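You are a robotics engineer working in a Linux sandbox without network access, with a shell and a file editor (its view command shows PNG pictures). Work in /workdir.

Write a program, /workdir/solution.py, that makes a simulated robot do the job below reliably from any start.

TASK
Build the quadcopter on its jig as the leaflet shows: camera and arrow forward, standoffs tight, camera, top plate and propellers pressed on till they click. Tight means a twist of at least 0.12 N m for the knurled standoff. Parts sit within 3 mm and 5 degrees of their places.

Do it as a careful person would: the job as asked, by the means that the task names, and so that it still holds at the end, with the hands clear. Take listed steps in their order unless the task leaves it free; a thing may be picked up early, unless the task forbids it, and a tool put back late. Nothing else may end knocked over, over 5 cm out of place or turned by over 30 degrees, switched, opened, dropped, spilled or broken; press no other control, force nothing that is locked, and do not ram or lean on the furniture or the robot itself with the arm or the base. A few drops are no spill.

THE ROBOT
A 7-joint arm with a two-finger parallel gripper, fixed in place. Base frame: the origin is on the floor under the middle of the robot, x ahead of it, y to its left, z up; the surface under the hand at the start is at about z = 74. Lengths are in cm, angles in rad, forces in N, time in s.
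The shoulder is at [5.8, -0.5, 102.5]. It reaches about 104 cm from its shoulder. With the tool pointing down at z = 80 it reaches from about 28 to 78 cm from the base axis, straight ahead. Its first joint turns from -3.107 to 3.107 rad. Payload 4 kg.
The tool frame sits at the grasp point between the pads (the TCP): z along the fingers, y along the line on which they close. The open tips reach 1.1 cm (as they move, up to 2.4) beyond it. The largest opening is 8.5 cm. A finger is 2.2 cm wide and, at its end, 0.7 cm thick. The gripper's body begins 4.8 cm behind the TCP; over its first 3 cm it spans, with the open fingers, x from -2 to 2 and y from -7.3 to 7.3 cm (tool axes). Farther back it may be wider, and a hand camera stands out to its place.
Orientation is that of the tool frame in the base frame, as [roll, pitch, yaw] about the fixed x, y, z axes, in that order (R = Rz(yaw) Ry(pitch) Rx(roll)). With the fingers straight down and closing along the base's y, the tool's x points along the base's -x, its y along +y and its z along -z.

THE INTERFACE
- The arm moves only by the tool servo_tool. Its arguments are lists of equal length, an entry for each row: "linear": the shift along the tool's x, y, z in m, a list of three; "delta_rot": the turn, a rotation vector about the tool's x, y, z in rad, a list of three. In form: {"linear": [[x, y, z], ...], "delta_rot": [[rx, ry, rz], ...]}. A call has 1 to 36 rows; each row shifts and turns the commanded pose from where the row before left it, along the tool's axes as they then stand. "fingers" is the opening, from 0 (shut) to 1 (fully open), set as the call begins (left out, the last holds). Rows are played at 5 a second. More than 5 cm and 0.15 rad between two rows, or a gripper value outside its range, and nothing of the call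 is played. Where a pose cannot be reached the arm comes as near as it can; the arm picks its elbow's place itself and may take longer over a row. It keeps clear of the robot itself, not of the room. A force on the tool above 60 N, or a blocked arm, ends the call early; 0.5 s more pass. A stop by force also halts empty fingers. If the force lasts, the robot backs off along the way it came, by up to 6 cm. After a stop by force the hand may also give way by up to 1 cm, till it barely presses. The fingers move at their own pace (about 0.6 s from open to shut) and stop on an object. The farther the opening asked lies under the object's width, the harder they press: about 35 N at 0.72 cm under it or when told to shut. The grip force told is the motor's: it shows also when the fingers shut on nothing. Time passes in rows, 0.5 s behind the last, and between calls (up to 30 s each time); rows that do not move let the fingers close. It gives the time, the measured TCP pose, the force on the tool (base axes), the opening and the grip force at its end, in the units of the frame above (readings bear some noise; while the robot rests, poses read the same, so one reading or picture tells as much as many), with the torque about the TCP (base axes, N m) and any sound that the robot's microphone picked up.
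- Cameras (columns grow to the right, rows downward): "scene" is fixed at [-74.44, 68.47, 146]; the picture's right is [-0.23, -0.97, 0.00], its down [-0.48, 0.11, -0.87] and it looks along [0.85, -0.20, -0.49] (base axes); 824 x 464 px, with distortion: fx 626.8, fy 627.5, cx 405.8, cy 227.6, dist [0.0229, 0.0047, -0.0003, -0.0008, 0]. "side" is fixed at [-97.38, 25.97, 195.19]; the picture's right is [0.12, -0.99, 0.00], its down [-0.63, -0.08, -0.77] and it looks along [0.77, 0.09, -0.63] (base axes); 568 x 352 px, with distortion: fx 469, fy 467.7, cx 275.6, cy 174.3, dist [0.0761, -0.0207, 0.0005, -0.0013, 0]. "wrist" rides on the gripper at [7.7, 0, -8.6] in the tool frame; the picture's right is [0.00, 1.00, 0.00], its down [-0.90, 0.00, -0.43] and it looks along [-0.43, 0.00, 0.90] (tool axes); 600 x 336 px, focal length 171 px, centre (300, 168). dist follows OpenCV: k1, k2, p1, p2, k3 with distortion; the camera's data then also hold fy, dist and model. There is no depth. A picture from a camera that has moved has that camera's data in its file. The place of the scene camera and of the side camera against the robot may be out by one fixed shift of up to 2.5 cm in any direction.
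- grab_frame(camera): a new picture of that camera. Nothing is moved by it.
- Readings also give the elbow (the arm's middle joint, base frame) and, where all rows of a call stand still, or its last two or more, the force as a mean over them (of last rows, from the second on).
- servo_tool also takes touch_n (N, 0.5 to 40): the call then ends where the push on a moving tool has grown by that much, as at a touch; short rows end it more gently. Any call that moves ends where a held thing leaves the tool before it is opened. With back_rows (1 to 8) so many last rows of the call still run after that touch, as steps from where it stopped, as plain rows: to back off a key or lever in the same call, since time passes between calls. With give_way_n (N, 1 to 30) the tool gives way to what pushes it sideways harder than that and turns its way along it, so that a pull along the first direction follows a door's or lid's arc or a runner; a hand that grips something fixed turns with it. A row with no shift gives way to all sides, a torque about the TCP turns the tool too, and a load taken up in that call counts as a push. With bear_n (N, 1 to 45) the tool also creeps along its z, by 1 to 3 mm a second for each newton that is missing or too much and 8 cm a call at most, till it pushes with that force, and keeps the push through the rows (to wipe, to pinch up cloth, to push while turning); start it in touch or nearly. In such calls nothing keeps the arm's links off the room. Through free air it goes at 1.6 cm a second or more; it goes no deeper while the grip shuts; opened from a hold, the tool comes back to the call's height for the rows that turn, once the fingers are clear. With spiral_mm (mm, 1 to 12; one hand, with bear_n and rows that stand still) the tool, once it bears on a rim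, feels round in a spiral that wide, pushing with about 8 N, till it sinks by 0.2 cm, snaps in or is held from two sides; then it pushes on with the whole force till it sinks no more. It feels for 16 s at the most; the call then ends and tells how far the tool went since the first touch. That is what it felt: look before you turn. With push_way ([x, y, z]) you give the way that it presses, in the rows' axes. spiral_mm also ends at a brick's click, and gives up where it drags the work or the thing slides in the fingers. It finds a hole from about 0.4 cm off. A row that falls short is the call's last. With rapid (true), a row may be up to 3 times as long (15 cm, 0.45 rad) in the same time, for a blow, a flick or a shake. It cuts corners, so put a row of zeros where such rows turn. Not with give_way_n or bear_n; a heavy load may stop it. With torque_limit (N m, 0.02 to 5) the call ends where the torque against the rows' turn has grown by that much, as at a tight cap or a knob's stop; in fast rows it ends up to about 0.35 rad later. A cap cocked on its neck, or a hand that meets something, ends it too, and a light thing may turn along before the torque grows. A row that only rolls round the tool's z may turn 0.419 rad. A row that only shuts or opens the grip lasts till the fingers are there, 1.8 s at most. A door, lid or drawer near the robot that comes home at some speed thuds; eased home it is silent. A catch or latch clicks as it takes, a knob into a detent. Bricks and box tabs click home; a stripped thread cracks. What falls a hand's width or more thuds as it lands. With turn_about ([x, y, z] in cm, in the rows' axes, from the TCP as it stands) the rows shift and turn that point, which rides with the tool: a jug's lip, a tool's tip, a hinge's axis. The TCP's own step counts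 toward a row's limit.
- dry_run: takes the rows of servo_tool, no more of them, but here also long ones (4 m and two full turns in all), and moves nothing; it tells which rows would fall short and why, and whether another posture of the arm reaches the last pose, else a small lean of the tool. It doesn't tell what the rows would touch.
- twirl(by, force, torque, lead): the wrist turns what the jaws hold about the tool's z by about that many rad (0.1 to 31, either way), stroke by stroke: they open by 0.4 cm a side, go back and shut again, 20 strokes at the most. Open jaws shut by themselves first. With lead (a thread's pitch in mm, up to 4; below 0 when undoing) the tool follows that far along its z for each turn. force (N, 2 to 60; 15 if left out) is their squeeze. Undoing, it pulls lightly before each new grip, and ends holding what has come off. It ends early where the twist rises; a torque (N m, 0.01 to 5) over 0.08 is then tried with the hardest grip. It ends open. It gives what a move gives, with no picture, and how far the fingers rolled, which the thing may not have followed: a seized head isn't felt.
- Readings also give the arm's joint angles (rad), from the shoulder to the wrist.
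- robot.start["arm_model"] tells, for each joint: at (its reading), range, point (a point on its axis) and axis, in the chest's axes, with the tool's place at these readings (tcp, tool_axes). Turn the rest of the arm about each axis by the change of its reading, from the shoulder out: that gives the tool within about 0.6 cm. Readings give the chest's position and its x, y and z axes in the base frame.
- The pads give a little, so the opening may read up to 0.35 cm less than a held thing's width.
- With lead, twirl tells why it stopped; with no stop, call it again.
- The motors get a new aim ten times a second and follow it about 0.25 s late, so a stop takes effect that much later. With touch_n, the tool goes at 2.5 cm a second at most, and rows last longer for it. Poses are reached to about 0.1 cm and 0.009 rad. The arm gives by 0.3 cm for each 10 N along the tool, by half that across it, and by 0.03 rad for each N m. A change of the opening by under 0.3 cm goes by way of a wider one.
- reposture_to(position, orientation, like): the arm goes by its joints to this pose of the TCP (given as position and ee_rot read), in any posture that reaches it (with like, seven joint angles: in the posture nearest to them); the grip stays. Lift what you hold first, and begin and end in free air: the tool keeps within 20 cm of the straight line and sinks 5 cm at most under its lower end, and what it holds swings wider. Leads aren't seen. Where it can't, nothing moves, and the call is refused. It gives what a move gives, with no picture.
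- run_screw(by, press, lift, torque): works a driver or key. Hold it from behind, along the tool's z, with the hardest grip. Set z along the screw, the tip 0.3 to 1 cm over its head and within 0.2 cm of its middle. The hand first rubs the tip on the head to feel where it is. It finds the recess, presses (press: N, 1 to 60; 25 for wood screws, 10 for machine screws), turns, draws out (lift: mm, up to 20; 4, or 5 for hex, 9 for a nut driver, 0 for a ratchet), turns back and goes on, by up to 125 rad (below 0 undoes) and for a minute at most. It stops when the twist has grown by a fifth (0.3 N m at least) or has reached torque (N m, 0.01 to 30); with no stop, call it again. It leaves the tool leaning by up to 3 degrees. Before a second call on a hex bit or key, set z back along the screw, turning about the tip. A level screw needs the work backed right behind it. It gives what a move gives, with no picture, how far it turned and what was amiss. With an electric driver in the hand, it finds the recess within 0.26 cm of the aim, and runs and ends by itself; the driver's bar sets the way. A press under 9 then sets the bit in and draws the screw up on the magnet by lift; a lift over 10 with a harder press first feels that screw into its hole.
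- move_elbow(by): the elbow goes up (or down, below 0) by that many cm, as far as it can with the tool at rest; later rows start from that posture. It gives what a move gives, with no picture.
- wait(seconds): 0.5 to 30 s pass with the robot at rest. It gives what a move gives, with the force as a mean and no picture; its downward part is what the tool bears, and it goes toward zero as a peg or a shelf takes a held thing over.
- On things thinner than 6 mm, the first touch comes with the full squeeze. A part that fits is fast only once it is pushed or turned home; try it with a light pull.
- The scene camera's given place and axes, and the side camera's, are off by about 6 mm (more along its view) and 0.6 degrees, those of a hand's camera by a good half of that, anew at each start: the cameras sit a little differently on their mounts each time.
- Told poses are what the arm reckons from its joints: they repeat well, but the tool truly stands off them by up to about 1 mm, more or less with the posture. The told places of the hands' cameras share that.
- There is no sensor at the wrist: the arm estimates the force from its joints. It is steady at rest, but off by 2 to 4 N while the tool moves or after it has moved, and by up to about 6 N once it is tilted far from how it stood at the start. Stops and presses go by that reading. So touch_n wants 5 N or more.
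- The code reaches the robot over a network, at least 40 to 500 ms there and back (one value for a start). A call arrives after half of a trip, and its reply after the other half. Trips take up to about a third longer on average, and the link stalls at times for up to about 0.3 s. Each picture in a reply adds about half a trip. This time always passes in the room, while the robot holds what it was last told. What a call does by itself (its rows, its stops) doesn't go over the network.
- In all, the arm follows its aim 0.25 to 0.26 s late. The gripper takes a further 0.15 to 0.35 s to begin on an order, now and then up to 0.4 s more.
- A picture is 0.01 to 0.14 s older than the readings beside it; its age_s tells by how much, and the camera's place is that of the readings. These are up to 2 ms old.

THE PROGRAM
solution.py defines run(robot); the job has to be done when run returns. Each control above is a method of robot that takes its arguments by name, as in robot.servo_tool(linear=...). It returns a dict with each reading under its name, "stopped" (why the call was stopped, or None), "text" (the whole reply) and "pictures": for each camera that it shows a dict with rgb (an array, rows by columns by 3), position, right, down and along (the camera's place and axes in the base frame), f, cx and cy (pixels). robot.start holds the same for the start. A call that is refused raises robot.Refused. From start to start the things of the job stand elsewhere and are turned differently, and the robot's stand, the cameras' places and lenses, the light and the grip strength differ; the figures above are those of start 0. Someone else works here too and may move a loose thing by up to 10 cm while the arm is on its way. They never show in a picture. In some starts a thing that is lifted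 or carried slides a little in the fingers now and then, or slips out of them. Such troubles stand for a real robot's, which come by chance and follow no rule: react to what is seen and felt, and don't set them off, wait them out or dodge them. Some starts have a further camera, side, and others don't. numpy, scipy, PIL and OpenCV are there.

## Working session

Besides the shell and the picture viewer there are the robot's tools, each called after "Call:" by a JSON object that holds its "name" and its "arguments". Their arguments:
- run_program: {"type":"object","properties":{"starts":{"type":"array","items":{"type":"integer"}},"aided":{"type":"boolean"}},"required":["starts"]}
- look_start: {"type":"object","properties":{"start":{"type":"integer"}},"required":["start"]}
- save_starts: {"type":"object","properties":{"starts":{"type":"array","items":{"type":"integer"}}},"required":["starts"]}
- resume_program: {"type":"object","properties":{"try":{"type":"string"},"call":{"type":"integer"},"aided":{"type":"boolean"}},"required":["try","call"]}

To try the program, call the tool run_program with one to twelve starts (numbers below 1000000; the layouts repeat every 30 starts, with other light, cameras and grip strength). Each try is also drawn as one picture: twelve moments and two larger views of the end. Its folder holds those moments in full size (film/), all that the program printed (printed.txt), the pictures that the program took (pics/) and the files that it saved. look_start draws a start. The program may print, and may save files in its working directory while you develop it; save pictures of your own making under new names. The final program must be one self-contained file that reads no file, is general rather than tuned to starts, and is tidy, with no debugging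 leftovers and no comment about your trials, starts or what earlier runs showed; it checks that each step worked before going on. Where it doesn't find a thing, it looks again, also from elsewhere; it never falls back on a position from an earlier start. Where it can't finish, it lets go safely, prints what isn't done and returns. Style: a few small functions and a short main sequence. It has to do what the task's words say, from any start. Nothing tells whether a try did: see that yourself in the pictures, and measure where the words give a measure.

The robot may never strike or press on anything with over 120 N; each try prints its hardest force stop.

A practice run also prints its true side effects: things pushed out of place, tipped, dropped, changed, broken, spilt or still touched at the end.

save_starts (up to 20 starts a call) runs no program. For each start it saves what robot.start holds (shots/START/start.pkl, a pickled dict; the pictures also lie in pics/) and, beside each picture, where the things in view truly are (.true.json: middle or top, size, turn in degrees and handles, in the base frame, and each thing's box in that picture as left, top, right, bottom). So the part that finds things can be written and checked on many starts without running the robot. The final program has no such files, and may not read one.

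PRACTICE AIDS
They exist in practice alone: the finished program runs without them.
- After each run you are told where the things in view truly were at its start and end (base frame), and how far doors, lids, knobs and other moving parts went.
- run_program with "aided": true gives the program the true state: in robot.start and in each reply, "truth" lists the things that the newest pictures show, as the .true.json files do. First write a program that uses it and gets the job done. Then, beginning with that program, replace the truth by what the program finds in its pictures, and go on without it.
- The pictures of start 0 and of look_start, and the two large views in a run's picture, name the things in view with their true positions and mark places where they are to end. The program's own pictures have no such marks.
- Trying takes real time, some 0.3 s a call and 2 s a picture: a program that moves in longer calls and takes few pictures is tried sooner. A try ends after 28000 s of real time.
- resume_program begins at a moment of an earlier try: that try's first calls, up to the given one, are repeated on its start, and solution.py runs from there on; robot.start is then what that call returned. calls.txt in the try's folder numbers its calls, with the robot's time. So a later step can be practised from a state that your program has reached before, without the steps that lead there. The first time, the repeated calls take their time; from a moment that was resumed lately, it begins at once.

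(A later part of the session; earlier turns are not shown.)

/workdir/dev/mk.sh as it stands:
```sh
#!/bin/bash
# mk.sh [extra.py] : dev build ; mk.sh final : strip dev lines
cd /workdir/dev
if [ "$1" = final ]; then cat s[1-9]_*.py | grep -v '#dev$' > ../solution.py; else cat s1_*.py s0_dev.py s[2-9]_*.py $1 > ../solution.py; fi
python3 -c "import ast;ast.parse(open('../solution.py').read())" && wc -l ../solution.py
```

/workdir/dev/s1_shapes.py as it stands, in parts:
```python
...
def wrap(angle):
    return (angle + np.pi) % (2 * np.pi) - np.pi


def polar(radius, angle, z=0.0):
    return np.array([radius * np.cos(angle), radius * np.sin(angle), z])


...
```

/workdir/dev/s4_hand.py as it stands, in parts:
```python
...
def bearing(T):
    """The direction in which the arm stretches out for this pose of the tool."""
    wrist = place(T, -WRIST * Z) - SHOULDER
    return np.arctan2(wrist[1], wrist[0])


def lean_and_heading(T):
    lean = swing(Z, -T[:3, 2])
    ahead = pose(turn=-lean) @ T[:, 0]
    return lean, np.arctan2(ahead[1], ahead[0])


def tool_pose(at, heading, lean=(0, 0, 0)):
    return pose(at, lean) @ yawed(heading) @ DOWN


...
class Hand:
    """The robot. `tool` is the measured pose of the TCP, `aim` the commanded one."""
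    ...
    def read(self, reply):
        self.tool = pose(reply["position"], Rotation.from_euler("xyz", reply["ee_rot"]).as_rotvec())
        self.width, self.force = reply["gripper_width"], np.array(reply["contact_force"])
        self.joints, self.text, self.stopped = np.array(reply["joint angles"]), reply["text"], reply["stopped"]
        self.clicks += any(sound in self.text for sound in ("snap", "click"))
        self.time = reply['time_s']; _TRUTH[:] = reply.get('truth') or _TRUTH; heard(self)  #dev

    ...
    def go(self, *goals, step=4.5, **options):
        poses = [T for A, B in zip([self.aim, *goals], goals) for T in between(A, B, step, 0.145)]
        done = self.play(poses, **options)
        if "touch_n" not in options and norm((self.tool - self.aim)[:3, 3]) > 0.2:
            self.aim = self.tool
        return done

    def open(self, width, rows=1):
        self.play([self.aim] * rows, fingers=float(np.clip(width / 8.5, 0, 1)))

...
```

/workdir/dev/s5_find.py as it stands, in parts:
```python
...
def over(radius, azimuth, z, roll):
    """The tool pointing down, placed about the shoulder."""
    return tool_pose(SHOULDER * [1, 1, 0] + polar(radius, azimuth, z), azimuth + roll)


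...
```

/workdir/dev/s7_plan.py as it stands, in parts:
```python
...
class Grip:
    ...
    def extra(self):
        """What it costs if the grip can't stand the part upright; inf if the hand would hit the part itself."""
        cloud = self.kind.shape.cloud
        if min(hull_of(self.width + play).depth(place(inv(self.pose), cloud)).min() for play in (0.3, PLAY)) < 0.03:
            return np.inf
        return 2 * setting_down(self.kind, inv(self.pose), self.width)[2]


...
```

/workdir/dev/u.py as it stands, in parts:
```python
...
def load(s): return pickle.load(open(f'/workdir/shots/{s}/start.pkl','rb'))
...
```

```bash
cd /workdir/dev; cat lib.py ev.py ed.py tv.py tv2.py th.py tfake.py
```

```text
import sys,glob,os,pickle,json,time; sys.path.insert(0,'/workdir/dev')
from u import sheet,gain,truth,P
for f in ['s1_shapes.py','s0_dev.py']+sorted(os.path.basename(f) for f in glob.glob('/workdir/dev/s[2-9]_*.py')): exec(compile(open('/workdir/dev/'+f).read(),f,'exec'))
_LOG[0]='/dev/stdout'
np.set_printoptions(precision=2,suppress=True,linewidth=200)
def rd(run,start=None): return sorted(glob.glob(f'/workdir/runs/{run}*'+(f'_start{start}' if start is not None else '')))[-1]
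def raw(d,n):
    p,tool,w,m,tr,*st=pickle.load(open(f'{d}/v{n:03d}.pkl','rb')); p['state']=st[0] if st else None; p['rgb']=cv2.imdecode(p['rgb'],1); return p,tool,w,m,tr
def lv(d,n,mount=None,bench=None):
    p,tool,w,m,tr=raw(d,n)
    if mount is None:
        mount=Mount(inv(tool)@told_pose(p))
        if isinstance(m,dict): vars(mount).update(m)
        else: mount.error=m
    st=p['state']; v=View(p,tool,w,mount,bench or (st and (BENCH,st['jig']))); v.truth=tr; v.n=n; v.state=st; return v
def things(L): return [Thing(next(k for k in KINDS if k.name==n),T,t) for n,T,t in L]
def bench_of(st):
    b=Bench(st['jig'],st['leaflet']); b.loose=things(st['loose']); b.built=things(st['built']); return b
def pics(d,ns,cols=4,box=(150,40,450,280),fx=1.5,path='/tmp/a.png'):
    L=[]
    for n in ns:
        im=np.ascontiguousarray(gain(raw(d,n)[0]['rgb'],1.35)[box[1]:box[3],box[0]:box[2]]); cv2.putText(im,str(n),(3,14),0,.5,(255,0,255),1); L.append(im)
    sheet(L,cols,path,fx)
NAMES={'antenna top plate':TOP,'blue motor arm':ARMS[0],'red motor arm':ARMS[1],'blue propeller':PROPELLERS[0],'red propeller':PROPELLERS[1],'blue speed controller board':CONTROLLER,'clamp plate':CLAMP,'green flight controller board':FLIGHT,'knurled standoff':STANDOFF,'orange nose camera':CAMERA,'studded bottom plate':BOTTOM}
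KINDS=list(NAMES.values())
def draw(v,bs,fx=2,g=1.25,col=(0,255,0)):
    im=cv2.resize(gain(v.rgb,g),None,fx=fx,fy=fx,interpolation=cv2.INTER_CUBIC)
    for sh,T in bs:
        idx=outline(sh,T,v,[])[0]
        for p in v.pixels(place(T,sh.edge[idx])): im[int((p[1]+.5)*fx),int((p[0]+.5)*fx)]=col
    return im
def mosaic(V,J,things,c=.2,extra=()):
    x,y=np.meshgrid(np.arange(-32,28,c),np.arange(-62,62,c),indexing='ij'); G=place(J,np.dstack([x,y,0*x+.7]))
    acc=np.zeros(x.shape+(3,)); W=np.zeros(x.shape)
    for v in V:
        w=v.lookup(v.open,G)/(norm(G-v.eye)/(v.eye[2]-74))**24; acc+=v.colours(v.pixels(G))*w[...,None]; W+=w
    im=np.uint8(np.clip(acc/(W[...,None]+1e-30)*170,0,255)); px=lambda p:np.int32(((place(inv(J),p)[...,:2]+[32,62])/c)[...,::-1])
    for sh,T in [(t.shape,t.T) for t in things]+list(extra):
        for cs,_ in sh.pieces: cv2.polylines(im,[cv2.convexHull(px(place(T,cs)))],True,(0,255,0),1)
    for t in things: cv2.putText(im,'%s%.0f'%(t.kind.name.split()[-1][:1]+t.kind.name[:2],t.trust*100),tuple(map(int,px(t.middle)+[8,-8])),0,.4,(255,0,255),1)
    return im
PAL=np.array([[255,0,0],[0,80,255],[0,200,0],[255,128,0],[0,0,0],[255,230,0]],float)
def classes(v):
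    L=LIKE[:6][:,v.codes]; im=np.einsum('phw,pc->hwc',L,PAL)+(1-L.sum(0).clip(0,1))[...,None]*190; im[v.codes==0]=(255,180,255); return np.uint8(im.clip(0,255))
def zoom(v,c,r,im=None,size=230):
    p=v.pixels(np.array(c,float)); h=r*v.focal/((c-v.eye)@v.camera[:3,2]); k=size/2/h
    im=np.uint8(np.clip(v.rgb/v.white*170,0,255)) if im is None else im; f=im.shape[0]/v.rgb.shape[0]
    return cv2.warpAffine(im,np.array([[k/f,0,size/2-k*p[0]+(k/f-k)*.5],[0,k/f,size/2-k*p[1]+(k/f-k)*.5]]),(size,size),flags=cv2.INTER_LINEAR)
def overlay(v,bs,c,r,size=300,others=(),reach=2):
    """zoomed crop with model edges: green = found, magenta = not"""
    im=np.ascontiguousarray(zoom(v,c,r,size=size)); p=v.pixels(np.array(c,float)); k=size/2/(r*v.focal/((c-v.eye)@v.camera[:3,2]))
    for sh,T in bs:
        e=Edges(sh,T,v,others,reach)
        if not len(e.points): continue
        h=ramp(e.quality,.05,.3)*ramp(abs(e.misfit(T)),1.3,.5)
        for q,hh in zip((v.pixels(place(T,e.points))-p)*k+size/2,h): cv2.circle(im,(int(q[0]),int(q[1])),1,(0,255,0) if hh>.5 else (255,0,255),-1)
    return im
def label(im,t): cv2.putText(im,str(t),(3,13),0,.42,(255,255,0),1); return im
from lib import *
import re
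KN={k.name:k for k in KINDS}
def events(run,what):
    """(dir,start,n,kind,line)"""
    out=[]
    for f in sorted(glob.glob(f'/workdir/runs/{run}*/log.txt')):
        d=os.path.dirname(f); s=int(d.split('start')[1]); k=None
        for l in open(f):
            m=re.search(r' fit (.*?) \(',l)
            if m: k=KN[m.group(1)]
            m=re.match(r'\[(\d+)\] +'+what+' ',l)
            if m: out.append((d,s,int(m.group(1)),k,l.strip()))
    return out
def true_of(tr,kind,T):
    c=[u for u in tr or [] if NAMES.get(u['name']) is kind]; m=place(T,kind.shape.middle)
    u=min(c,key=lambda u:norm(np.array(u['centre'])-m),default=None)
    return u if u and norm(np.array(u['centre'])-m)<3.5 else None
def err(u,kind,T):
    """centre error cm, tilt error deg, yaw error deg"""
    d=np.array(u['centre'])-place(T,kind.shape.middle); y=np.degrees(np.arctan2(T[1,0],T[0,0]))-u['yaw']; per=360/len(kind.turns)
    return d,np.degrees(tilt_of(T))-u.get('tilt',0),(y+per/2)%per-per/2
def sub(f,a,b,c=1):
    s=open(f).read(); assert s.count(a)>=1,(f,a); assert c==0 or s.count(a)==1,('many',f,a); open(f,'w').write(s.replace(a,b))
def cut(f,a,b,new):
    """replace from the start of a up to (not including) b"""
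    s=open(f).read(); i=s.index(a); j=s.index(b,i+1) if b else len(s); open(f,'w').write(s[:i]+new+s[j:])
# tournament features
from ev import *
import multiprocessing as mp
def about(p,turns): return [pose(p)@pose(turn=t)@pose(-np.array(p,float)) for t in turns]
CUBE=Rotation.create_group('O').as_rotvec()
VAR={BOTTOM:[np.eye(4)],TOP:[np.eye(4)],CLAMP:about((0,0,0),QUARTERS[:,None]*Z),FLIGHT:about((0,0,0),QUARTERS[:,None]*Z),CONTROLLER:about((0,0,0),QUARTERS[:,None]*Z),
 CAMERA:about((0,0,1.02),CUBE),STANDOFF:about((0,0,1.59),[0*X,np.pi*X])}
for k in ARMS: VAR[k]=[pose(x*X) for x in (0,-.6,.6,-1.2,1.2)]
for k in PROPELLERS: VAR[k]=about((0,0,.6),QUARTERS[:,None]*X)
def job(e):
    d,s,n,k,l=e; cv2.setNumThreads(1)
    V=[lv(d,m) for m in (n-2,n-1,n)]; b=bench_of(V[2].state); t=min([t for t in b.loose if t.kind is k],key=lambda t:norm(t.middle-V[2].tool[:3,3]))
    others=b.bodies(t); u=true_of(V[2].truth,k,t.T); R=[]
    V=V[:int(os.environ.get("NV",3))]
    for v in V: v.disregard(bodies([x for x in b.built+b.loose if x is not t]))
    k0=k
    for k,S in [(k0,S) for S in VAR[k0]]+([(CLAMP,S) for S in VAR[CLAMP]] if k0 is BOTTOM else [(BOTTOM,np.eye(4))] if k0 is CLAMP else []):
        T,sup=fit(k.shape,t.T@S,V,others,(5,3,2,2),(.5,.5,.5,.2,.2,.2))
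        E=[Edges(k.shape,T,v,others,2) for v in V]; a,sh=evidence(k.shape,T[None],V,2000)
        cl=place(T,k.shape.cloud); low=cl[:,2].min()-b.floor
        gapb=min([low]+[shp.depth(place(inv(P),cl)).min() for shp,P in others])
        ok=None
        if u:
            dd,dt,dy=err(u,k,T); 
            if k in (CLAMP,CAMERA,FLIGHT,CONTROLLER): dy=(dy+90+180)%360-180
            ok=k is k0 and bool(norm(dd)<.3 and abs(dt)<15 and (k.spins or u.get('tilt',0)>60 or abs(dy)<15))
        R.append(dict(sup=support(E,T),n=sum(len(e.points) for e in E),area=float(a[0]),share=float(sh[0]),gap=gapb,low=low,ok=ok,T=T,k=k.name,tilt=np.degrees(tilt_of(T))))
    return s,n,k0.name,R
if __name__=='__main__':
    EV=[e for e in events('014','hover') if not (e[1]==0 and e[2]>70) and not(e[1]==7 and 99<e[2]<125)]
    t0=time.time()
    ev=[(d,s,n,k.name,l) for d,s,n,k,l in EV]
    def j2(e): return job((*e[:3],KN[e[3]],e[4]))
    with mp.Pool(2) as p: out=p.map(j2,ev,4)
    pickle.dump(out,open('/tmp/tv.pkl','wb')); print(len(out),time.time()-t0)
import pickle,collections,numpy as np,sys
out=pickle.load(open('/tmp/tv.pkl','rb')); G=collections.defaultdict(list)
def same(a,b,k): 
    return a['k']==b['k'] and np.linalg.norm(a['T'][:3,3]-b['T'][:3,3])<.25 and (a['T'][:3,2]@b['T'][:3,2]>.95) and ('prop' in k or 'stand' in k or a['T'][:3,0]@b['T'][:3,0]>.95)
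for s,n,k,R in out:
    good=[r for r in R if r['ok']]
    if not good:
        if R[0]['ok'] is False or R[0]['tilt']>60 or R[0]['gap']>.2 or max(r['sup'] for r in R)>R[0]['sup']+.02: print('?',s,n,k,R[0]['ok'],[('t%.0f s%.2f a%.1f c%.2f g%.2f'%(r['tilt'],r['sup'],r['area'],r['share'],r['gap'])) for r in R][:5])
        continue
    g=max(good,key=lambda r:r['sup']); bad=[r for r in R if not r['ok'] and not same(r,g,k)]
    if bad: G[k.split()[-1] if k[:3] in 'blu red' else k].append((g['sup']-max(r['sup'] for r in bad),g['share']-max(r['share'] for r in bad),g['area']/max(r['area'] for r in bad),g['sup'],g['gap'],s,n))
for k,v in G.items():
    v=np.array(v); print(k,len(v),'dsup',np.sort(v[:,0])[:4].round(2),'dshare',np.sort(v[:,1])[:4].round(2),'area',np.sort(v[:,2])[:3].round(2),'sup',np.sort(v[:,3])[:3].round(2),'gap',np.sort(v[:,4])[[0,1,-2,-1]].round(2),v[v[:,0].argmin(),5:])
# in-hand benchmark
from ev import *
import multiprocessing as mp, collections
class H: pass
def job(e):
    d,s,n,kn,l=e; cv2.setNumThreads(1); v=lv(d,n); st=v.state
    if not st['load']: return None
    h=H(); h.width=raw(d,n)[2]; h.tool=v.tool; w=Worker(h,bench_of(st)); w.load=things(st['load'])[0]; w.grip_width=st['width']; w.look=lambda:v; k=w.load.kind
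    T0=w.load.T; out=[]
    import lib; lib.note=lambda *a: out.append(' '.join(map(str,a)))
    try: w.refit_load()
    except Trouble as t: out.append(str(t))
    T=v.tool@w.load.T; u=true_of(v.truth,k,T); sup=support([Edges(k.shape,T,v,w.bench.bodies(),2)],T)
    e=None
    if u:
        dd,dt,dy=err(u,k,T); dd=dd-T[:3,2]*(.17 if k is TOP else .06 if k is CAMERA else -.05 if k in PROPELLERS else 0); e=np.r_[v.tool[:3,:3].T@dd*10,dt]
    return s,n,k.name,sup,e,out
if __name__=='__main__':
    ev=[(d,s,n,k.name,l) for run in sys.argv[1:] for d,s,n,k,l in events(run,'held') if not(run=='014' and (s==0 and n>70 or s==8 and n>58))]
    with mp.Pool(2) as p: R=[r for r in p.map(job,ev,4) if r]
    G=collections.defaultdict(list)
    for s,n,k,sup,e,out in R:
        bad=e is not None and (norm(e[:3])>3 or abs(e[3])>6)
        if bad or sup<.5: print(s,n,k,'sup %.2f'%sup,None if e is None else e.round(0),'|'.join(o.strip() for o in out)[:90])
        if e is not None and not bad: G[k.split()[-1] if k[:3] in 'blu red' else k].append(np.r_[e,sup])
    for k,v in G.items(): v=np.array(v); print(k,len(v),'mean',v.mean(0).round(2),'sd',v.std(0).round(2),'minsup',np.sort(v[:,4])[:3].round(2))
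# control-flow test with a kinematic fake robot and perfect sight
from lib import *
import lib,warnings; warnings.simplefilter('ignore')
D={**pickle.load(open('/tmp/det0.pkl','rb')),**pickle.load(open('/tmp/det6.pkl','rb'))}
pic,tool0,*_=raw(rd('011',3),30); K=inv(tool0)@told_pose(pic)
class Fake:
    class Refused(Exception): pass
    def __init__(s): s.T=over(45,.3,100,0); s.w=8.5; s.t=0; s.worker=None; s.bad=Counter(); s.start=s.reply(); s.start['pictures']=s.grab_frame('wrist')['pictures']
    def reply(s,text=''): return dict(position=s.T[:3,3].tolist(),ee_rot=Rotation.from_matrix(s.T[:3,:3]).as_euler('xyz'),gripper_width=s.w,contact_force=[0,0,0],text=text,stopped=None,time_s=s.t,**{'joint angles':[0]*7})
    def servo_tool(s,linear,delta_rot,fingers=None,**k):
        assert 0<len(linear)<=36
        if fingers is not None: s.w=fingers*8.5 or s.next_w
        w=s.worker; cl=w.bench.cloud(w.bench.loose if w.load else [])
        for l,r in zip(linear,delta_rot):
            assert norm(np.array(l))<.05 and norm(np.array(r))<.15,(l,r)
            s.T=s.T@pose(np.array(l)*100,r); s.t+=.2
            if not np.isfinite(posture_cost(s.T)): s.bad['reach']+=1; s.bad['%.1f'%wrap(lean_and_heading(s.T)[1]-bearing(s.T))+'/%.0f'%norm(place(s.T,-WRIST*Z)-SHOULDER)]+=1
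            if clearance(s.T,s.w,cl)<-.05: s.bad['hit %.2f %s %s'%(clearance(s.T,s.w,cl),fp(inv(w.bench.jig)@s.T),bool(w.load))]+=1
        s.t+=.7; return s.reply('heard: snap' if 'bear_n' in k else '')
    def twirl(s,**k): return s.reply('rose to the torque')
    def grab_frame(s,camera):
        C=s.T@K; return dict(pictures=dict(wrist={**pic,'position':C[:3,3],'right':C[:3,0],'down':C[:3,1],'along':C[:3,2]}))
lib.keep=lambda *a:0; lib.fit=lambda sh,T,*a,**k:(T,.9); lib.evidence=lambda *a:(np.ones(1),np.ones(1)); lib.report=lambda b:0
def upd(b,views,point=None,radius=65):
    for t in b.loose:
        if t.trust==.6:
            r=t.kind.rest_of(t.T); t.T=grounded(nudged(t.T,np.r_[0,0,0,swing(t.T[:3,:3]@r[2,:3],Z)],t.middle),t.shape,b.floor); t.trust=1
    return [t for t in b.loose if point is not None and norm(t.middle-point)<radius]
Bench.update=upd
g0=Worker.grasp
def grasp(w,thing,grip): w.hand.robot.next_w=grip.width; g0(w,thing,grip)
Worker.grasp=grasp
for s in map(int,sys.argv[1:]):
    J,lf,F=D[s]; log=[]; lib.note=lambda *a:log.append(' '.join(map(str,a)))
    r=Fake(); b=Bench(J,lf); b.loose=things(F); w=r.worker=Worker(Hand(r),b); t0=time.time(); out=[]
    for seat in b.airframe:
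        if not any(t.kind is seat.kind for t in b.loose): b.built.append(seat); out.append('(no %s)'%seat.kind.name); continue
        n=len(log); ok=fit_part(w,seat)
        out.append(seat.kind.name.split()[-1][:3]+''.join('a' if 'plan aside' in l else '!'+l[3:22] if l[:2]=='!!' else '' for l in log[n:])+('' if ok else ' FAIL')+(str(dict(r.bad)) if r.bad else '')); r.bad.clear()
        if not ok: break
    if os.environ.get("V"): print("\n".join(log[-int(os.environ["V"]):]))
    print(s,'t %.0f cpu %.0f'%(r.t,time.time()-t0),*out)
```

```bash
cd /workdir; ls; ls runs | tail -20; ls runs/014_start0 | head -20; ls start0/pics; cat dev/u.py; du -sh runs; df -h /workdir | tail -1
```

```text
dev
pics
runs
shots
solution.py
start0
010_start7
010_start8
010_start9
011_start1
011_start3
011_start4
012_start3
013_start3
014_start0
014_start14
014_start19
014_start2
014_start24
014_start26
014_start4
014_start5
014_start6
014_start7
014_start8
014_start9
bench022.pkl
calls.txt
film
film.png
log.txt
pics
printed.txt
solution.py
v001.pkl
v002.pkl
v003.pkl
v004.pkl
v005.pkl
v006.pkl
v007.pkl
v008.pkl
v009.pkl
v010.pkl
v011.pkl
v012.pkl
000_scene.json
000_scene.png
000_side.json
000_side.png
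000_wrist.json
000_wrist.png
import pickle, json, numpy as np, cv2
def load(s): return pickle.load(open(f'/workdir/shots/{s}/start.pkl','rb'))
def truth(s):
    T={}
    for c in ('scene','side','wrist'):
        try: d=json.load(open(f'/workdir/shots/{s}/pics/000_{c}.true.json'))
        except Exception as e: continue
        for t in d['things']: T[(t['name'],tuple(t['centre']))]=t
    return list(T.values())
def ray(p,u,v):
    K=np.array([[p['f'],0,p['cx']],[0,p.get('fy',p['f']),p['cy']],[0,0,1.]])
    x,y=cv2.undistortPoints(np.array([[[u,v]]],float),K,np.array(p.get('dist',[0]*5),float))[0,0]
    return x*np.array(p['right'])+y*np.array(p['down'])+np.array(p['along'])
def hit(p,u,v,z):
    r=ray(p,u,v);o=np.array(p['position']);return o+r*(z-o[2])/r[2]
def W(path): return pickle.load(open(path,'rb'))['pictures']['wrist']
def tri(obs):
    A=np.zeros((3,3));b=np.zeros(3)
    for p,u,v in obs:
        r=ray(p,u,v);r/=np.linalg.norm(r);M=np.eye(3)-np.outer(r,r);A+=M;b+=M@p['position']
    return np.linalg.solve(A,b)
def proj(p,X):
    d=np.asarray(X,float)-p['position'];z=d@p['along']
    return np.stack([p['cx']+p['f']*(d@p['right'])/z,p['cy']+p['f']*(d@p['down'])/z],-1)
def sheet(ims,cols,path,fx=1):
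    ims=[cv2.resize(np.ascontiguousarray(i),None,fx=fx,fy=fx,interpolation=cv2.INTER_CUBIC) for i in ims]
    h=max(i.shape[0] for i in ims);w=max(i.shape[1] for i in ims)
    ims=[np.pad(i,((0,h-i.shape[0]),(0,w-i.shape[1]),(0,0))) for i in ims]
    while len(ims)%cols: ims.append(ims[0]*0)
    cv2.imwrite(path,np.vstack([np.hstack(ims[i:i+cols]) for i in range(0,len(ims),cols)])[...,::-1])
def P(run,n): return pickle.load(open(f'/workdir/runs/{run}/{n}.pkl','rb'))
def gain(im,g=1.4): return np.clip(im.astype(float)*g,0,255).astype(np.uint8)
def crop(p,c,r,size=420,g=1.4):
    """virtual camera aimed at c showing +-r cm, world-up upright"""
    c=np.array(c,float);f=c-p['position'];D=np.linalg.norm(f);f/=D
    up=np.array([0,0,1.]) if abs(f[2])<.97 else np.array(p['down'])
    x=np.cross(f,up);x/=np.linalg.norm(x);y=np.cross(f,x)
    u,v=np.meshgrid(np.linspace(-r,r,size),np.linspace(-r,r,size))
    uv=proj(p,c+u[...,None]*x+v[...,None]*y).astype(np.float32)
    return gain(cv2.remap(p['rgb'],uv[...,0]-.5,uv[...,1]-.5,cv2.INTER_CUBIC),g)
import glob,os
def VS(run,lo,hi,cols=4,path='/tmp/a.png',box=(130,20,470,300),fx=1.4,only=None):
    L=[]
    for f in sorted(glob.glob(f'/workdir/runs/{run}*/v*.pkl')):
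        n=os.path.basename(f)[:-4]
        if (only is None and lo<=int(n[1:4])<=hi) or (only and int(n[1:4]) in only):
            im=np.ascontiguousarray(gain(np.array(pickle.load(open(f,'rb'))[0]['rgb']),1.4)[box[1]:box[3],box[0]:box[2]]); cv2.putText(im,n,(3,12),0,.45,(255,0,255),1); L.append(im)
    sheet(L,cols,path,fx)
2.2G	runs
/dev/vda        252G  3.8G   78G   5% /
```

View /workdir/start0/pics/000_scene.png

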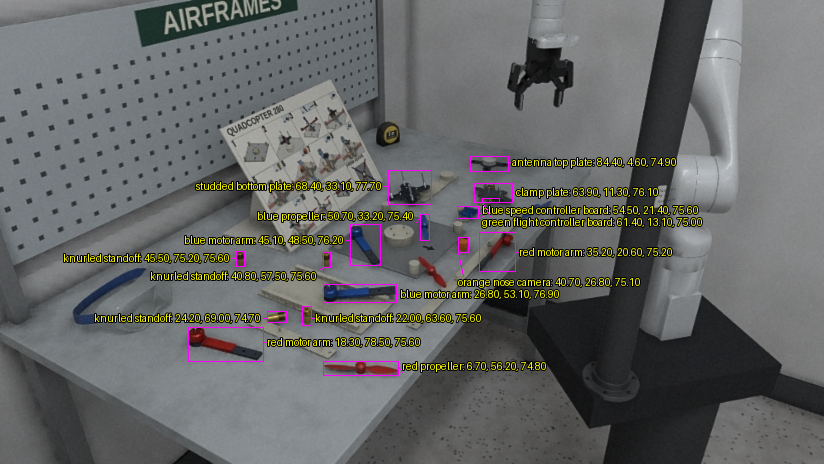

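```bash
cd /workdir/runs; for s in 2 24 26; do echo "== $s"; grep -E "fit .* propeller|plan aside|aside \(|!!|thud" 014_start$s/log.txt | awk '/propeller/{p=1} p' | cut -c1-130 | grep -vE "t0\) sup .* t0\)" | head -48; done
```

```text
== 2
[179]  fit blue propeller (17.1 10.6 0.44 y146 t9) sup 0.91 T(-1 1 -0 t9)
[180]  fit blue propeller (17.1 10.6 0.45 y146 t9) sup 0.89 T(-1 1 -0 t9)
[189]  fit red propeller (16.1 -5.9 0.90 y86 t90) sup 0.53 
[189]  plan aside at 0.3 -2.1 0.9 w 1.8 lean 90 cost 1.71
[190]  fit red propeller (16.1 -5.9 0.90 y87 t90) sup 0.53 
[192]  aside (8.4 34.7 1.08 y32 t32) [1.3 1.1 -2.5 0.3 -0.4 0.3] [ 3. -2.  2.]
[194]  fit red propeller (17.3 -30.8 0.01 y-163 t0) sup 0.88 T(-1 0 0 t1)
[195]  fit red propeller (17.3 -30.8 0.01 y-163 t0) sup 0.91 T(-1 0 0 t1)
[202]  fit blue propeller (19.9 44.4 -0.01 y-49 t0) sup 0.91 
[203]  fit blue propeller (19.9 44.4 -0.01 y-49 t0) sup 0.89 
[205] !! the part is not seen in the fingers 
[205]  aside (4.0 -16.0 0.00 y2 t0) [0.5 -0.2 0.7 -0.0 -0.1 -0.2] [ 1. -2.  0.]
[207]  fit blue propeller (3.9 -15.9 0.00 y-8 t0) sup 0.89 
[208]  fit blue propeller (3.9 -15.9 0.00 y-8 t0) sup 0.88 
[215]  fit red propeller (8.0 35.6 0.93 y29 t92) sup 0.65 
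[215]  plan aside at 0.3 -2.1 0.9 w 1.8 lean 90 cost 1.69
[216]  fit red propeller (8.0 35.6 0.94 y29 t92) sup 0.64 
[218]  aside (8.3 37.7 0.94 y30 t30) [0.8 1.1 -0.9 0.4 -0.1 -0.3] [ 3. -1.  1.]
[220]  fit red propeller (8.3 38.2 0.95 y33 t93) sup 0.64 
[220]  plan aside at 0.3 -2.1 0.9 w 1.8 lean 90 cost 1.73
[221]  fit red propeller (8.3 38.2 0.96 y34 t93) sup 0.62 
[223]  aside (8.4 37.8 0.84 y46 t30) [-0.4 1.1 -0.5 0.3 -0.0 -0.0] [ 2. -3.  3.]
[225]  fit red propeller (8.1 38.3 0.89 y46 t90) sup 0.66 
[225]  plan aside at -0.3 -2.1 0.9 w 1.8 lean 90 cost 1.71
[226]  fit red propeller (8.1 38.3 0.89 y46 t90) sup 0.59 
[228]  aside (8.3 36.3 0.61 y151 t29) [0.3 -0.0 3.1 -0.4 0.0 -0.0] [-0. -0.  5.]
[230]  fit red propeller (8.2 35.9 0.94 y144 t92) sup 0.62 
[230]  plan aside at -0.3 -2.1 0.9 w 1.8 lean 90 cost 1.68
[231]  fit red propeller (8.2 35.9 0.89 y144 t90) sup 0.60 
[233]  aside (10.3 35.4 1.00 y166 t32) [-0.9 -0.4 -1.4 0.1 -0.0 -0.0] [1. 0. 4.]
[235]  fit red propeller (10.3 35.2 0.92 y162 t91) sup 0.61 
[235]  plan aside at -0.3 -2.1 0.9 w 1.8 lean 90 cost 1.67
[236]  fit red propeller (10.3 35.2 0.95 y163 t93) sup 0.61 
[238]  aside (12.2 34.4 0.98 y173 t30) [0.2 -0.3 -2.2 0.0 -0.4 0.0] [1. 0. 3.]
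[240]  fit red propeller (12.2 33.6 0.89 y163 t90) sup 0.59 
[240]  plan aside at 0.3 -2.1 0.9 w 1.8 lean 90 cost 1.71
[241]  fit red propeller (12.1 33.6 1.00 y165 t94) sup 0.61 
[243]  aside (11.3 36.7 0.81 y29 t29) [0.7 -0.6 -0.6 0.1 -0.1 0.0] [ 4. -1.  3.]
[245]  fit red propeller (10.9 37.9 0.89 y-154 t90) sup 0.63 
[245]  plan aside at 0.3 2.1 0.9 w 1.8 lean 90 cost 1.71
[245] !! the arm stopped: None out of reach, approached as far as the arm can: row 1 (row 1: joint 7 at its end (1 is at the shoul
[250]  fit red propeller (10.9 37.9 0.99 y26 t95) sup 0.61 
[250]  plan aside at 0.3 -2.1 0.9 w 1.8 lean 90 cost 1.71
[251]  fit red propeller (10.9 37.9 0.89 y26 t90) sup 0.61 
[253]  aside (10.4 38.9 1.01 y59 t32) [0.3 -0.1 -1.9 0.2 -0.0 0.2] [ 2. -1.  2.]
[255]  fit red propeller (8.0 40.6 0.65 y59 t0) sup 0.92 
[256]  fit red propeller (8.0 40.6 0.65 y59 t0) sup 0.91 
[260] !! the part does not go on 
== 24
[29]  fit red propeller (4.6 -0.6 0.60 y-73 t0) sup 0.94 
[29]  plan aside at 0.0 -0.0 3.2 w 1.8 lean 0 cost 2.04
[30]  fit red propeller (4.6 -0.7 0.58 y-73 t0) sup 0.94 
[32]  aside (17.0 51.0 0.00 y-80 t0) [-0.2 -0.1 0.3 0.2 0.2 0.1] [ 1. -1. -1.]
[86] !! the part slipped out stopped in row 28: the held thing left the tool
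[91]  plan aside at -0.0 1.6 3.9 w 1.6 lean 40 cost 1.58
[94]  aside (-6.0 -16.0 0.00 y-132 t0) [0.1 0.3 0.4 -0.0 -0.2 -0.1] [ 1. -2. -1.]
[135]  fit blue propeller (16.3 -7.8 0.90 y-92 t90) sup 0.65 T(-1 -0 0 t90)
[135]  plan aside at -0.3 2.1 0.9 w 1.8 lean 90 cost 1.71
[136]  fit blue propeller (16.3 -7.8 0.90 y-92 t90) sup 0.64 T(-1 -0 0 t90)
[138]  aside (17.4 -40.8 0.66 y-84 t30) [-0.3 0.1 1.7 -0.1 -0.2 -0.2] [ 2. -3.  8.]
[140]  fit blue propeller (17.3 24.4 0.91 y-86 t90) sup 0.62 
[140]  plan aside at 0.0 1.8 2.3 w 1.8 lean 80 cost 1.81
[141]  fit blue propeller (17.3 24.4 0.91 y-88 t90) sup 0.70 
[143]  aside (12.9 32.7 0.28 y157 t18) [0.0 0.5 -0.8 -0.3 -0.0 -0.3] [ 4. -1. -3.]
[145]  fit blue propeller (12.9 32.7 0.01 y-23 t0) sup 0.93 
[146]  fit blue propeller (12.9 32.7 0.01 y-23 t0) sup 0.91 
[163]  fit blue propeller (16.7 -40.8 0.89 y-77 t90) sup 0.68 T(-0 -0 0 t90)
[163]  plan aside at -0.3 2.1 0.9 w 1.8 lean 90 cost 1.71
[164]  fit blue propeller (16.7 -40.9 0.89 y-76 t90) sup 0.63 T(-0 -0 0 t90)
[166]  aside (16.4 -42.0 0.59 y-99 t30) [-0.3 0.3 2.8 -0.1 -0.2 -0.0] [ 1. -1.  6.]
[168]  fit blue propeller (16.1 -41.9 0.94 y82 t92) sup 0.66 T(-1 -0 0 t90)
[168]  plan aside at -0.3 -2.1 0.9 w 1.8 lean 90 cost 1.69
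[169]  fit blue propeller (16.1 -41.9 0.93 y81 t92) sup 0.67 T(-1 0 0 t90)
[171] !! the part slipped out stopped in row 5: the held thing left the tool
[184]  fit red propeller (17.0 51.0 0.01 y-80 t0) sup 0.93 
[185]  fit red propeller (17.0 51.0 0.01 y-80 t0) sup 0.90 
== 26
[29]  fit blue propeller (-0.4 4.9 0.66 y-171 t0) sup 0.93 
[29]  plan aside at 0.0 0.0 3.2 w 1.8 lean 0 cost 0.72
[30]  fit blue propeller (-0.4 4.9 0.65 y-171 t0) sup 0.90 
[32]  aside (18.0 -39.0 -0.00 y-101 t0) [0.3 0.2 -0.3 0.1 0.1 0.3] [ 2. -0. -0.]
[34]  fit red propeller (8.3 -6.2 0.59 y-9 t0) sup 0.88 
[34]  plan aside at -0.0 -0.0 2.5 w 1.8 lean 0 cost 0.00
[35]  fit red propeller (8.3 -6.2 0.57 y-9 t0) sup 0.89 
[37]  aside (15.0 -49.0 -0.00 y-40 t0) [1.0 0.5 -0.6 0.2 0.2 -0.1] [-0.  1. -1.]
[57]  plan aside at 13.9 -0.5 3.4 w 2.8 lean 30 cost 1.65
[60]  aside (1.0 20.6 0.00 y83 t0) [-0.1 -0.9 2.4 0.2 0.1 0.0] [-2.  1.  1.]
[148]  plan aside at -1.6 0.4 3.8 w 1.6 lean 50 cost 2.24
[151]  aside (-4.0 -16.0 -0.00 y130 t0) [0.4 2.0 -1.7 0.1 0.2 -0.0] [-1.  1.  3.]
[165]  plan aside at -0.0 0.1 4.4 w 1.6 lean 10 cost 0.36
[168]  aside (6.0 -16.0 -0.00 y-130 t0) [0.8 0.3 -0.1 0.1 0.0 -0.5] [ 1.  0. -0.]
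[202]  fit blue propeller (-8.3 19.0 0.26 y171 t17) sup 0.90 T(-0 -0 0 t17)
[203]  fit blue propeller (-8.3 19.0 0.26 y171 t17) sup 0.89 T(-0 -1 0 t17)
[210]  fit red propeller (19.4 -26.7 1.01 y-149 t95) sup 0.68 T(0 1 0 t90)
[210]  plan aside at -0.0 -1.8 2.3 w 1.8 lean 80 cost 1.90
[211]  fit red propeller (19.3 -26.7 1.00 y-148 t94) sup 0.75 T(-0 1 0 t90)
[213]  aside (2.2 23.0 0.24 y93 t16) [-0.3 -0.9 -1.5 0.5 -0.1 0.2] [-2. -1.  2.]
[223]  fit blue propeller (17.9 -39.0 0.01 y80 t0) sup 0.87 
[224]  fit blue propeller (17.9 -39.0 0.01 y80 t0) sup 0.90 
[231]  fit red propeller (14.9 -48.9 0.01 y-40 t0) sup 0.92 
[232]  fit red propeller (14.9 -48.9 0.01 y-40 t0) sup 0.93 
```

```bash
cd /workdir/runs; sed -n 100,104p 014_start0/calls.txt | cut -c1-400; grep -h "travel short\|refused\|arm stopped" 014_start*/log.txt | cut -c1-260 | head -20; python3 - <<'E'
import pickle,numpy as np
s=pickle.load(open('/workdir/shots/0/start.pkl','rb')); print(s['arm_model'])
E
```

```text
100 159.1 s servo_tool
101 160.5 s servo_tool
102 161.4 s servo_tool
103 161.5 s grab_frame
104 163.8 s servo_tool
[64] travel short out of reach, approached as far as the arm can: row 13 (row 13: joint 7 at its end (1 is at the shoulder); short by 3.6 cm and 0.105 rad) [ 0.51  1.49 -1.87  1.04 -1.48 -1.87  3.06]
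[64] refused
[64] !! the arm stopped: None out of reach, approached as far as the arm can: row 1 (row 1: joint 7 at its end (1 is at the shoulder); short by 3.5 cm and 0.035 rad)
[68] travel short out of reach, approached as far as the arm can: row 12 (row 12: joint 7 at its end (1 is at the shoulder); short by 0.7 cm and 0.017 rad) [ 0.52  1.46 -1.8   1.04 -1.55 -1.83  3.06]
[68] refused
[68] !! the arm stopped: None out of reach, approached as far as the arm can: row 1 (row 1: joint 7 at its end (1 is at the shoulder); short by 3.3 cm and 0.017 rad)
[72] travel short out of reach, approached as far as the arm can: row 12 (row 12: joint 7 at its end (1 is at the shoulder); short by 1.2 cm and 0.017 rad) [ 0.52  1.47 -1.81  1.06 -1.54 -1.83  3.06]
[72] refused
[72] !! the arm stopped: None out of reach, approached as far as the arm can: row 1 (row 1: joint 7 at its end (1 is at the shoulder); short by 3.6 cm and 0.035 rad)
[76] travel short out of reach, approached as far as the arm can: row 12 (row 12: joint 7 at its end (1 is at the shoulder); short by 0.4 cm and 0.0 rad) [ 0.51  1.48 -1.83  1.06 -1.52 -1.85  3.06]
[76] refused
[76] !! the arm stopped: None out of reach, approached as far as the arm can: row 1 (row 1: joint 7 at its end (1 is at the shoulder); short by 3.6 cm and 0.035 rad)
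[80] travel short out of reach, approached as far as the arm can: row 12 (row 12: joint 7 at its end (1 is at the shoulder); short by 0.5 cm and 0.017 rad) [ 0.52  1.49 -1.85  1.06 -1.5  -1.86  3.06]
[80] refused
[80] !! the arm stopped: None out of reach, approached as far as the arm can: row 1 (row 1: joint 7 at its end (1 is at the shoulder); short by 3.2 cm and 0.035 rad)
[84] travel short out of reach, approached as far as the arm can: row 12 (row 12: joint 7 at its end (1 is at the shoulder); short by 4.1 cm and 0.087 rad) [ 0.52  1.52 -1.92  1.07 -1.43 -1.9   3.06]
[84] refused
[84] !! the arm stopped: None out of reach, approached as far as the arm can: row 1 (row 1: joint 7 at its end (1 is at the shoulder); short by 3.4 cm and 0.035 rad)
[88] travel short out of reach, approached as far as the arm can: row 11 (row 11: joint 7 at its end (1 is at the shoulder); short by 0.6 cm and 0.017 rad) [ 0.51  1.46 -1.79  1.07 -1.56 -1.82  3.06]
[88] refused
{'at': [-0.4119, 0.60912, -0.943, 1.36345, 0.48887, 1.40935, 2.62166], 'range': [[-3.05433, 3.05433], [-2.19911, 2.19911], [-3.05433, 3.05433], [0.03491, 2.53073], [-3.05433, 3.05433], [-2.04204, 2.04204], [-3.05433, 3.05433]], 'point': [[6.0, 0.0, -12.84], [5.78, -0.49, 0.0], [16.56, -5.9, 17.25], [27.35, -10.2, 34.8], [44.98, 0.52, 31.76], [54.05, 5.72, 30.07], [54.05, 5.73, 13.32]], 'axis': [[0.0, 0.0, 1.0], [0.4004, 0.9163, 0.0], [-0.5243, 0.2291, -0.8201], [-0.373, 0.804, 0.4631], [-0.8571, -0.4897, 0.1601], [-0.4962, 0.8682, -0.0005], [-0.0008, 0.0002, 1.0]], 'slides': [False, False, False, False, False, False, False], 'tcp': [54.06, 5.73, -0.88], 'tool_axes': [[-1.0, 0.0007, -0.0008], [0.0007, 1.0, -0.0002], [0.0008, -0.0002, -1.0]]}
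```

```bash
cd /workdir/dev; cat > x_post.py <<'E'


def run(robot):
    hand = Hand(robot)
    def J(tag): print(tag, hand.joints.round(2), 't%.0f' % hand.time, extra(hand)[:110])
    def L(r, roll=0, out=0, side=0, z=92, az=.3):
        o = polar(1, az); return tool_pose(over(r, az, z, 0)[:3, 3], az + roll, out * np.cross(o, Z) + side * o)
    def rep(goal, tag, q6=1.3):
        like = [bearing(goal), 0.4, 0, 1.4, 0, q6, wrap(lean_and_heading(goal)[1] - bearing(goal))]
        try:
            hand.read(robot.reposture_to(position=goal[:3, 3].tolist(), orientation=Rotation.from_matrix(goal[:3, :3]).as_euler("xyz").tolist(), like=like)); hand.aim = hand.tool; J(' rep ' + tag)
        except robot.Refused as e: print(' refused', tag, str(e)[:300])
    def seq(*ps):
        for p in ps: hand.go(L(*p)); J(str(p))
    rep(L(45), 'first')
    print('-- near range'); seq((30,), (23,), (23, 0, 0, .3), (30, 0, 0, .3), (45,))
    print('-- sideways'); seq((45, 0, 0, .9), (45, 1.5, 0, .9), (45, 0, 0, -.9), (45,))
    print('-- out and back'); seq((55, 0, .9), (45,))
    for k in range(3):
        print('-- round'); seq((55, 0, .9), (52, 0, .7, .6), (45, 0, 0, .8), (45,))
        if k == 0:
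            rep(L(45), 'same'); rep(L(42, z=108), 'high')
        if k == 1 or hand.joints[5] < 0:
            seq((23, 0, 0, 0, 95)); rep(L(23, z=95), 'near', 0); seq((45,))
        if k == 2 and hand.joints[5] < 0:
            hand.read(robot.move_elbow(by=40)); hand.aim = hand.tool; J('elbow'); rep(L(45), 'same')
E
./mk.sh x_post.py
```

```text
1790 ../solution.py
```

Call:
{"name": "run_program", "arguments": {"starts": [0], "aided": true}}

```text
start 0: the program ran to its end; ended at 69 s after 29 calls; force stops 0; side effects: none; picture: runs/015_start0/film.png
truly, at the start (base frame, cm): studded bottom plate middle [68.4, 33.1, 77.7], turned -45.0 degrees; red motor arm middle [35.2, 20.6, 75.2], turned -43.0 degrees; blue motor arm middle [26.8, 53.1, 76.9], turned 77.0 degrees; red motor arm middle [18.3, 78.5, 75.6], turned 56.0 degrees; blue motor arm middle [45.1, 48.5, 76.2], turned 10.0 degrees; clamp plate middle [63.9, 11.3, 76.1], turned 77.0 degrees; blue speed controller board middle [54.5, 21.4, 75.6], turned -45.0 degrees; green flight controller board middle [61.4, 13.1, 75.0], turned -59.0 degrees; knurled standoff middle [22.0, 63.6, 75.6], turned 86.0 degrees; knurled standoff middle [45.5, 75.2, 75.6], turned -13.0 degrees; knurled standoff middle [40.8, 57.5, 75.6], turned 144.0 degrees; knurled standoff middle [24.2, 69.0, 74.7], turned 1.0 degrees; orange nose camera middle [40.7, 26.8, 75.1], turned 58.0 degrees; antenna top plate middle [84.4, 4.6, 74.9], turned 16.0 degrees; red propeller middle [6.7, 56.2, 74.8], turned 70.0 degrees; blue propeller middle [50.7, 33.2, 75.4], turned -11.0 degrees
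truly, at the end (base frame, cm): studded bottom plate middle [68.4, 33.1, 77.7], turned -45.0 degrees; red motor arm middle [35.2, 20.6, 75.2], turned -43.0 degrees; blue motor arm middle [26.8, 53.1, 76.9], turned 77.0 degrees; red motor arm middle [18.3, 78.5, 75.6], turned 56.0 degrees; blue motor arm middle [45.1, 48.5, 76.2], turned 10.0 degrees; clamp plate middle [63.9, 11.3, 76.1], turned 77.0 degrees; blue speed controller board middle [54.5, 21.4, 75.6], turned -45.0 degrees; green flight controller board middle [61.4, 13.1, 75.0], turned -59.0 degrees; knurled standoff middle [22.0, 63.6, 75.6], turned 86.0 degrees; knurled standoff middle [45.5, 75.2, 75.6], turned -13.0 degrees; knurled standoff middle [40.8, 57.5, 75.6], turned 144.0 degrees; knurled standoff middle [24.2, 69.0, 74.7], turned 1.0 degrees; orange nose camera middle [40.7, 26.8, 75.1], turned 58.0 degrees; antenna top plate middle [84.4, 4.6, 74.9], turned 16.0 degrees; red propeller middle [6.7, 56.2, 74.8], turned 70.0 degrees; blue propeller middle [50.7, 33.2, 75.4], turned -11.0 degrees
 rep first [ 0.11  0.48 -0.28  1.68  0.15  1.   -0.14] t9 
-- near range
(30,) [ 0.03  0.17 -0.31  2.14  0.07  0.83 -0.08] t10 
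(23,) [-0.01  0.01 -0.3   2.32  0.01  0.81  0.  ] t11 
(23, 0, 0, 0.3) [-0.22  0.09 -0.14  2.3  -0.34  0.9   0.62] t12 
(30, 0, 0, 0.3) [-0.2   0.23 -0.24  2.12 -0.3   0.91  0.47] t13 
(45,) [ 0.2   0.47 -0.14  1.68  0.08  0.99 -0.07] t15 
-- sideways
(45, 0, 0, 0.9) [-0.46  0.81 -0.44  1.58 -0.53  1.25  0.68] t17 
(45, 1.5, 0, 0.9) [-0.67  0.94 -0.85  1.58 -0.22  1.13  1.9 ] t20 
(45, 0, 0, -0.9) [ 0.89  0.75  0.16  1.6   0.7   1.34 -0.8 ] t25 
(45,) [ 0.21  0.47 -0.13  1.68  0.07  1.   -0.06] t27 
-- out and back
(55, 0, 0.9) [ 0.37  0.45  0.09  2.29  0.09 -0.5  -0.1 ] t29 
(45,) [ 0.18  0.47 -0.17  1.69  0.09  0.99 -0.07] t31 
-- round
(55, 0, 0.9) [ 0.42  0.46  0.17  2.29  0.16 -0.5  -0.17] t34 
(52, 0, 0.7, 0.6) [-0.92  1.04 -1.3   2.07  1.09  0.19 -0.6 ] t36 
(45, 0, 0, 0.8) [-0.81  1.27 -1.49  1.59  0.5   1.18 -0.27] t37 
(45,) [-0.39  0.79 -1.21  1.66  0.78  1.25 -0.68] t39 
 rep same [ 0.09  0.48 -0.3   1.69  0.17  1.   -0.15] t42 
 rep high [ 0.24  0.26 -0.07  1.44  0.02  1.44 -0.02] t44 
-- round
(55, 0, 0.9) [ 0.34  0.46  0.06  2.28  0.05 -0.5  -0.06] t47 
(52, 0, 0.7, 0.6) [-0.92  1.03 -1.28  2.07  1.04  0.17 -0.55] t49 
(45, 0, 0, 0.8) [-0.8   1.24 -1.44  1.59  0.45  1.17 -0.23] t51 
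(45,) [-0.38  0.77 -1.18  1.66  0.75  1.23 -0.67] t52 
(23, 0, 0, 0, 95) [-1.11  0.45 -1.8   2.24  0.5   1.07 -0.67] t54 
 rep near [ 0.22 -0.05 -0.07  2.25 -0.    0.94  0.01] t59 
(45,) [ 0.3   0.46 -0.    1.69  0.    1.    0.  ] t61 
-- round
(55, 0, 0.9) [ 0.3   0.45  0.    2.29  0.01 -0.5  -0.01] t63 
(52, 0, 0.7, 0.6) [-0.91  1.01 -1.26  2.07  0.93  0.15 -0.44] t65 
(45, 0, 0, 0.8) [-0.8   1.2  -1.39  1.59  0.4   1.14 -0.18] t67 
(45,) [-0.35  0.73 -1.1   1.67  0.7   1.18 -0.62] t68
```

```bash
cd /workdir/dev; cat > x_post.py <<'E'


def run(robot):
    hand = Hand(robot)
    def J(tag): print(tag, hand.joints.round(2), 't%.0f' % hand.time, extra(hand)[:110])
    def L(r, roll=0, out=0, side=0, z=92, az=.3):
        o = polar(1, az); return tool_pose(over(r, az, z, 0)[:3, 3], az + roll, out * np.cross(o, Z) + side * o)
    def rep(goal, tag, q6=1.3, q5=0):
        like = [bearing(goal), 0.4, 0, 1.4, q5, q6, wrap(lean_and_heading(goal)[1] - bearing(goal) - q5)]
        try:
            hand.read(robot.reposture_to(position=goal[:3, 3].tolist(), orientation=Rotation.from_matrix(goal[:3, :3]).as_euler("xyz").tolist(), like=like)); hand.aim = hand.tool; J(' rep ' + tag); return True
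        except robot.Refused as e: print(' refused', tag, str(e)[:300])
    def seq(*ps):
        for p in ps: hand.go(L(*p)); J(str(p))
    rep(L(45), 'first')
    for q5, roll, r in ((-2, .8, 50), (2.4, -1, 68), (-2.6, 0, 35)):
        print('-- flip'); S = L(53, roll, 1.12, 0, 117); rep(S, 'S', 0); rep(S, 'twist', 0, q5); seq((r, roll, 0, 0, 88))
        if not rep(L(45, z=100), 'direct'):
            if not rep(L(53, 0, 1.12, 0, 117), 'S', 0):
                seq((35, roll, 0, 0, 104)); rep(L(53, 0, 1.12, 0, 117), 'S', 0)
            rep(L(45, z=100), 'after')
E
./mk.sh x_post.py
```

```text
1785 ../solution.py
```

Call:
{"name": "run_program", "arguments": {"starts": [0], "aided": true}}

```text
start 0: the program ran to its end; ended at 70 s after 13 calls; force stops 0; side effects: none; picture: runs/016_start0/film.png
truly, at the start (base frame, cm): studded bottom plate middle [68.4, 33.1, 77.7], turned -45.0 degrees; red motor arm middle [35.2, 20.6, 75.2], turned -43.0 degrees; blue motor arm middle [26.8, 53.1, 76.9], turned 77.0 degrees; red motor arm middle [18.3, 78.5, 75.6], turned 56.0 degrees; blue motor arm middle [45.1, 48.5, 76.2], turned 10.0 degrees; clamp plate middle [63.9, 11.3, 76.1], turned 77.0 degrees; blue speed controller board middle [54.5, 21.4, 75.6], turned -45.0 degrees; green flight controller board middle [61.4, 13.1, 75.0], turned -59.0 degrees; knurled standoff middle [22.0, 63.6, 75.6], turned 86.0 degrees; knurled standoff middle [45.5, 75.2, 75.6], turned -13.0 degrees; knurled standoff middle [40.8, 57.5, 75.6], turned 144.0 degrees; knurled standoff middle [24.2, 69.0, 74.7], turned 1.0 degrees; orange nose camera middle [40.7, 26.8, 75.1], turned 58.0 degrees; antenna top plate middle [84.4, 4.6, 74.9], turned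 16.0 degrees; red propeller middle [6.7, 56.2, 74.8], turned 70.0 degrees; blue propeller middle [50.7, 33.2, 75.4], turned -11.0 degrees
truly, at the end (base frame, cm): studded bottom plate middle [68.4, 33.1, 77.7], turned -45.0 degrees; red motor arm middle [35.2, 20.6, 75.2], turned -43.0 degrees; blue motor arm middle [26.8, 53.1, 76.9], turned 77.0 degrees; red motor arm middle [18.3, 78.5, 75.6], turned 56.0 degrees; blue motor arm middle [45.1, 48.5, 76.2], turned 10.0 degrees; clamp plate middle [63.9, 11.3, 76.1], turned 77.0 degrees; blue speed controller board middle [54.5, 21.4, 75.6], turned -45.0 degrees; green flight controller board middle [61.4, 13.1, 75.0], turned -59.0 degrees; knurled standoff middle [22.0, 63.6, 75.6], turned 86.0 degrees; knurled standoff middle [45.5, 75.2, 75.6], turned -13.0 degrees; knurled standoff middle [40.8, 57.5, 75.6], turned 144.0 degrees; knurled standoff middle [24.2, 69.0, 74.7], turned 1.0 degrees; orange nose camera middle [40.7, 26.8, 75.1], turned 58.0 degrees; antenna top plate middle [84.4, 4.6, 74.9], turned 16.0 degrees; red propeller middle [6.7, 56.2, 74.8], turned 70.0 degrees; blue propeller middle [50.7, 33.2, 75.4], turned -11.0 degrees
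 rep first [ 0.11  0.48 -0.28  1.68  0.15  1.   -0.14] t9 
-- flip
 rep S [ 0.35 -0.08  0.05  2.11  0.04 -0.01  0.77] t12 
 rep twist [ 0.48 -0.08  0.19  2.11  0.02 -0.01  0.8 ] t17 
(50, 0.8, 0, 0, 88) [ 0.55  0.63  0.41  1.58 -0.29  0.99  1.05] t19 
 rep direct [ 0.28  0.38 -0.02  1.54  0.01  1.23 -0.  ] t23 
-- flip
 rep S [ 0.36 -0.07  0.06  2.1  -0.12 -0.01 -0.88] t28 
 rep twist [ 0.37 -0.08  0.07  2.1   2.96  0.    2.32] t39 
(68, -1, 0, 0, 88) [ 0.44  1.08  0.54  0.65  2.67 -1.48  2.31] t42 
 rep direct [ 0.28  0.38 -0.03  1.54  0.01  1.23 -0.01] t54 
-- flip
 rep S [ 0.33 -0.07  0.03  2.1  -0.07 -0.01  0.07] t58 
 rep twist [ 0.34 -0.07  0.04  2.1  -0.06 -0.01  0.06] t66 
(35, 0, 0, 0, 88) [ 0.29  0.33 -0.01  2.07  0.01  0.74 -0.01] t68 
 rep direct [ 0.3   0.38 -0.    1.54  0.01  1.22 -0.  ] t70
```

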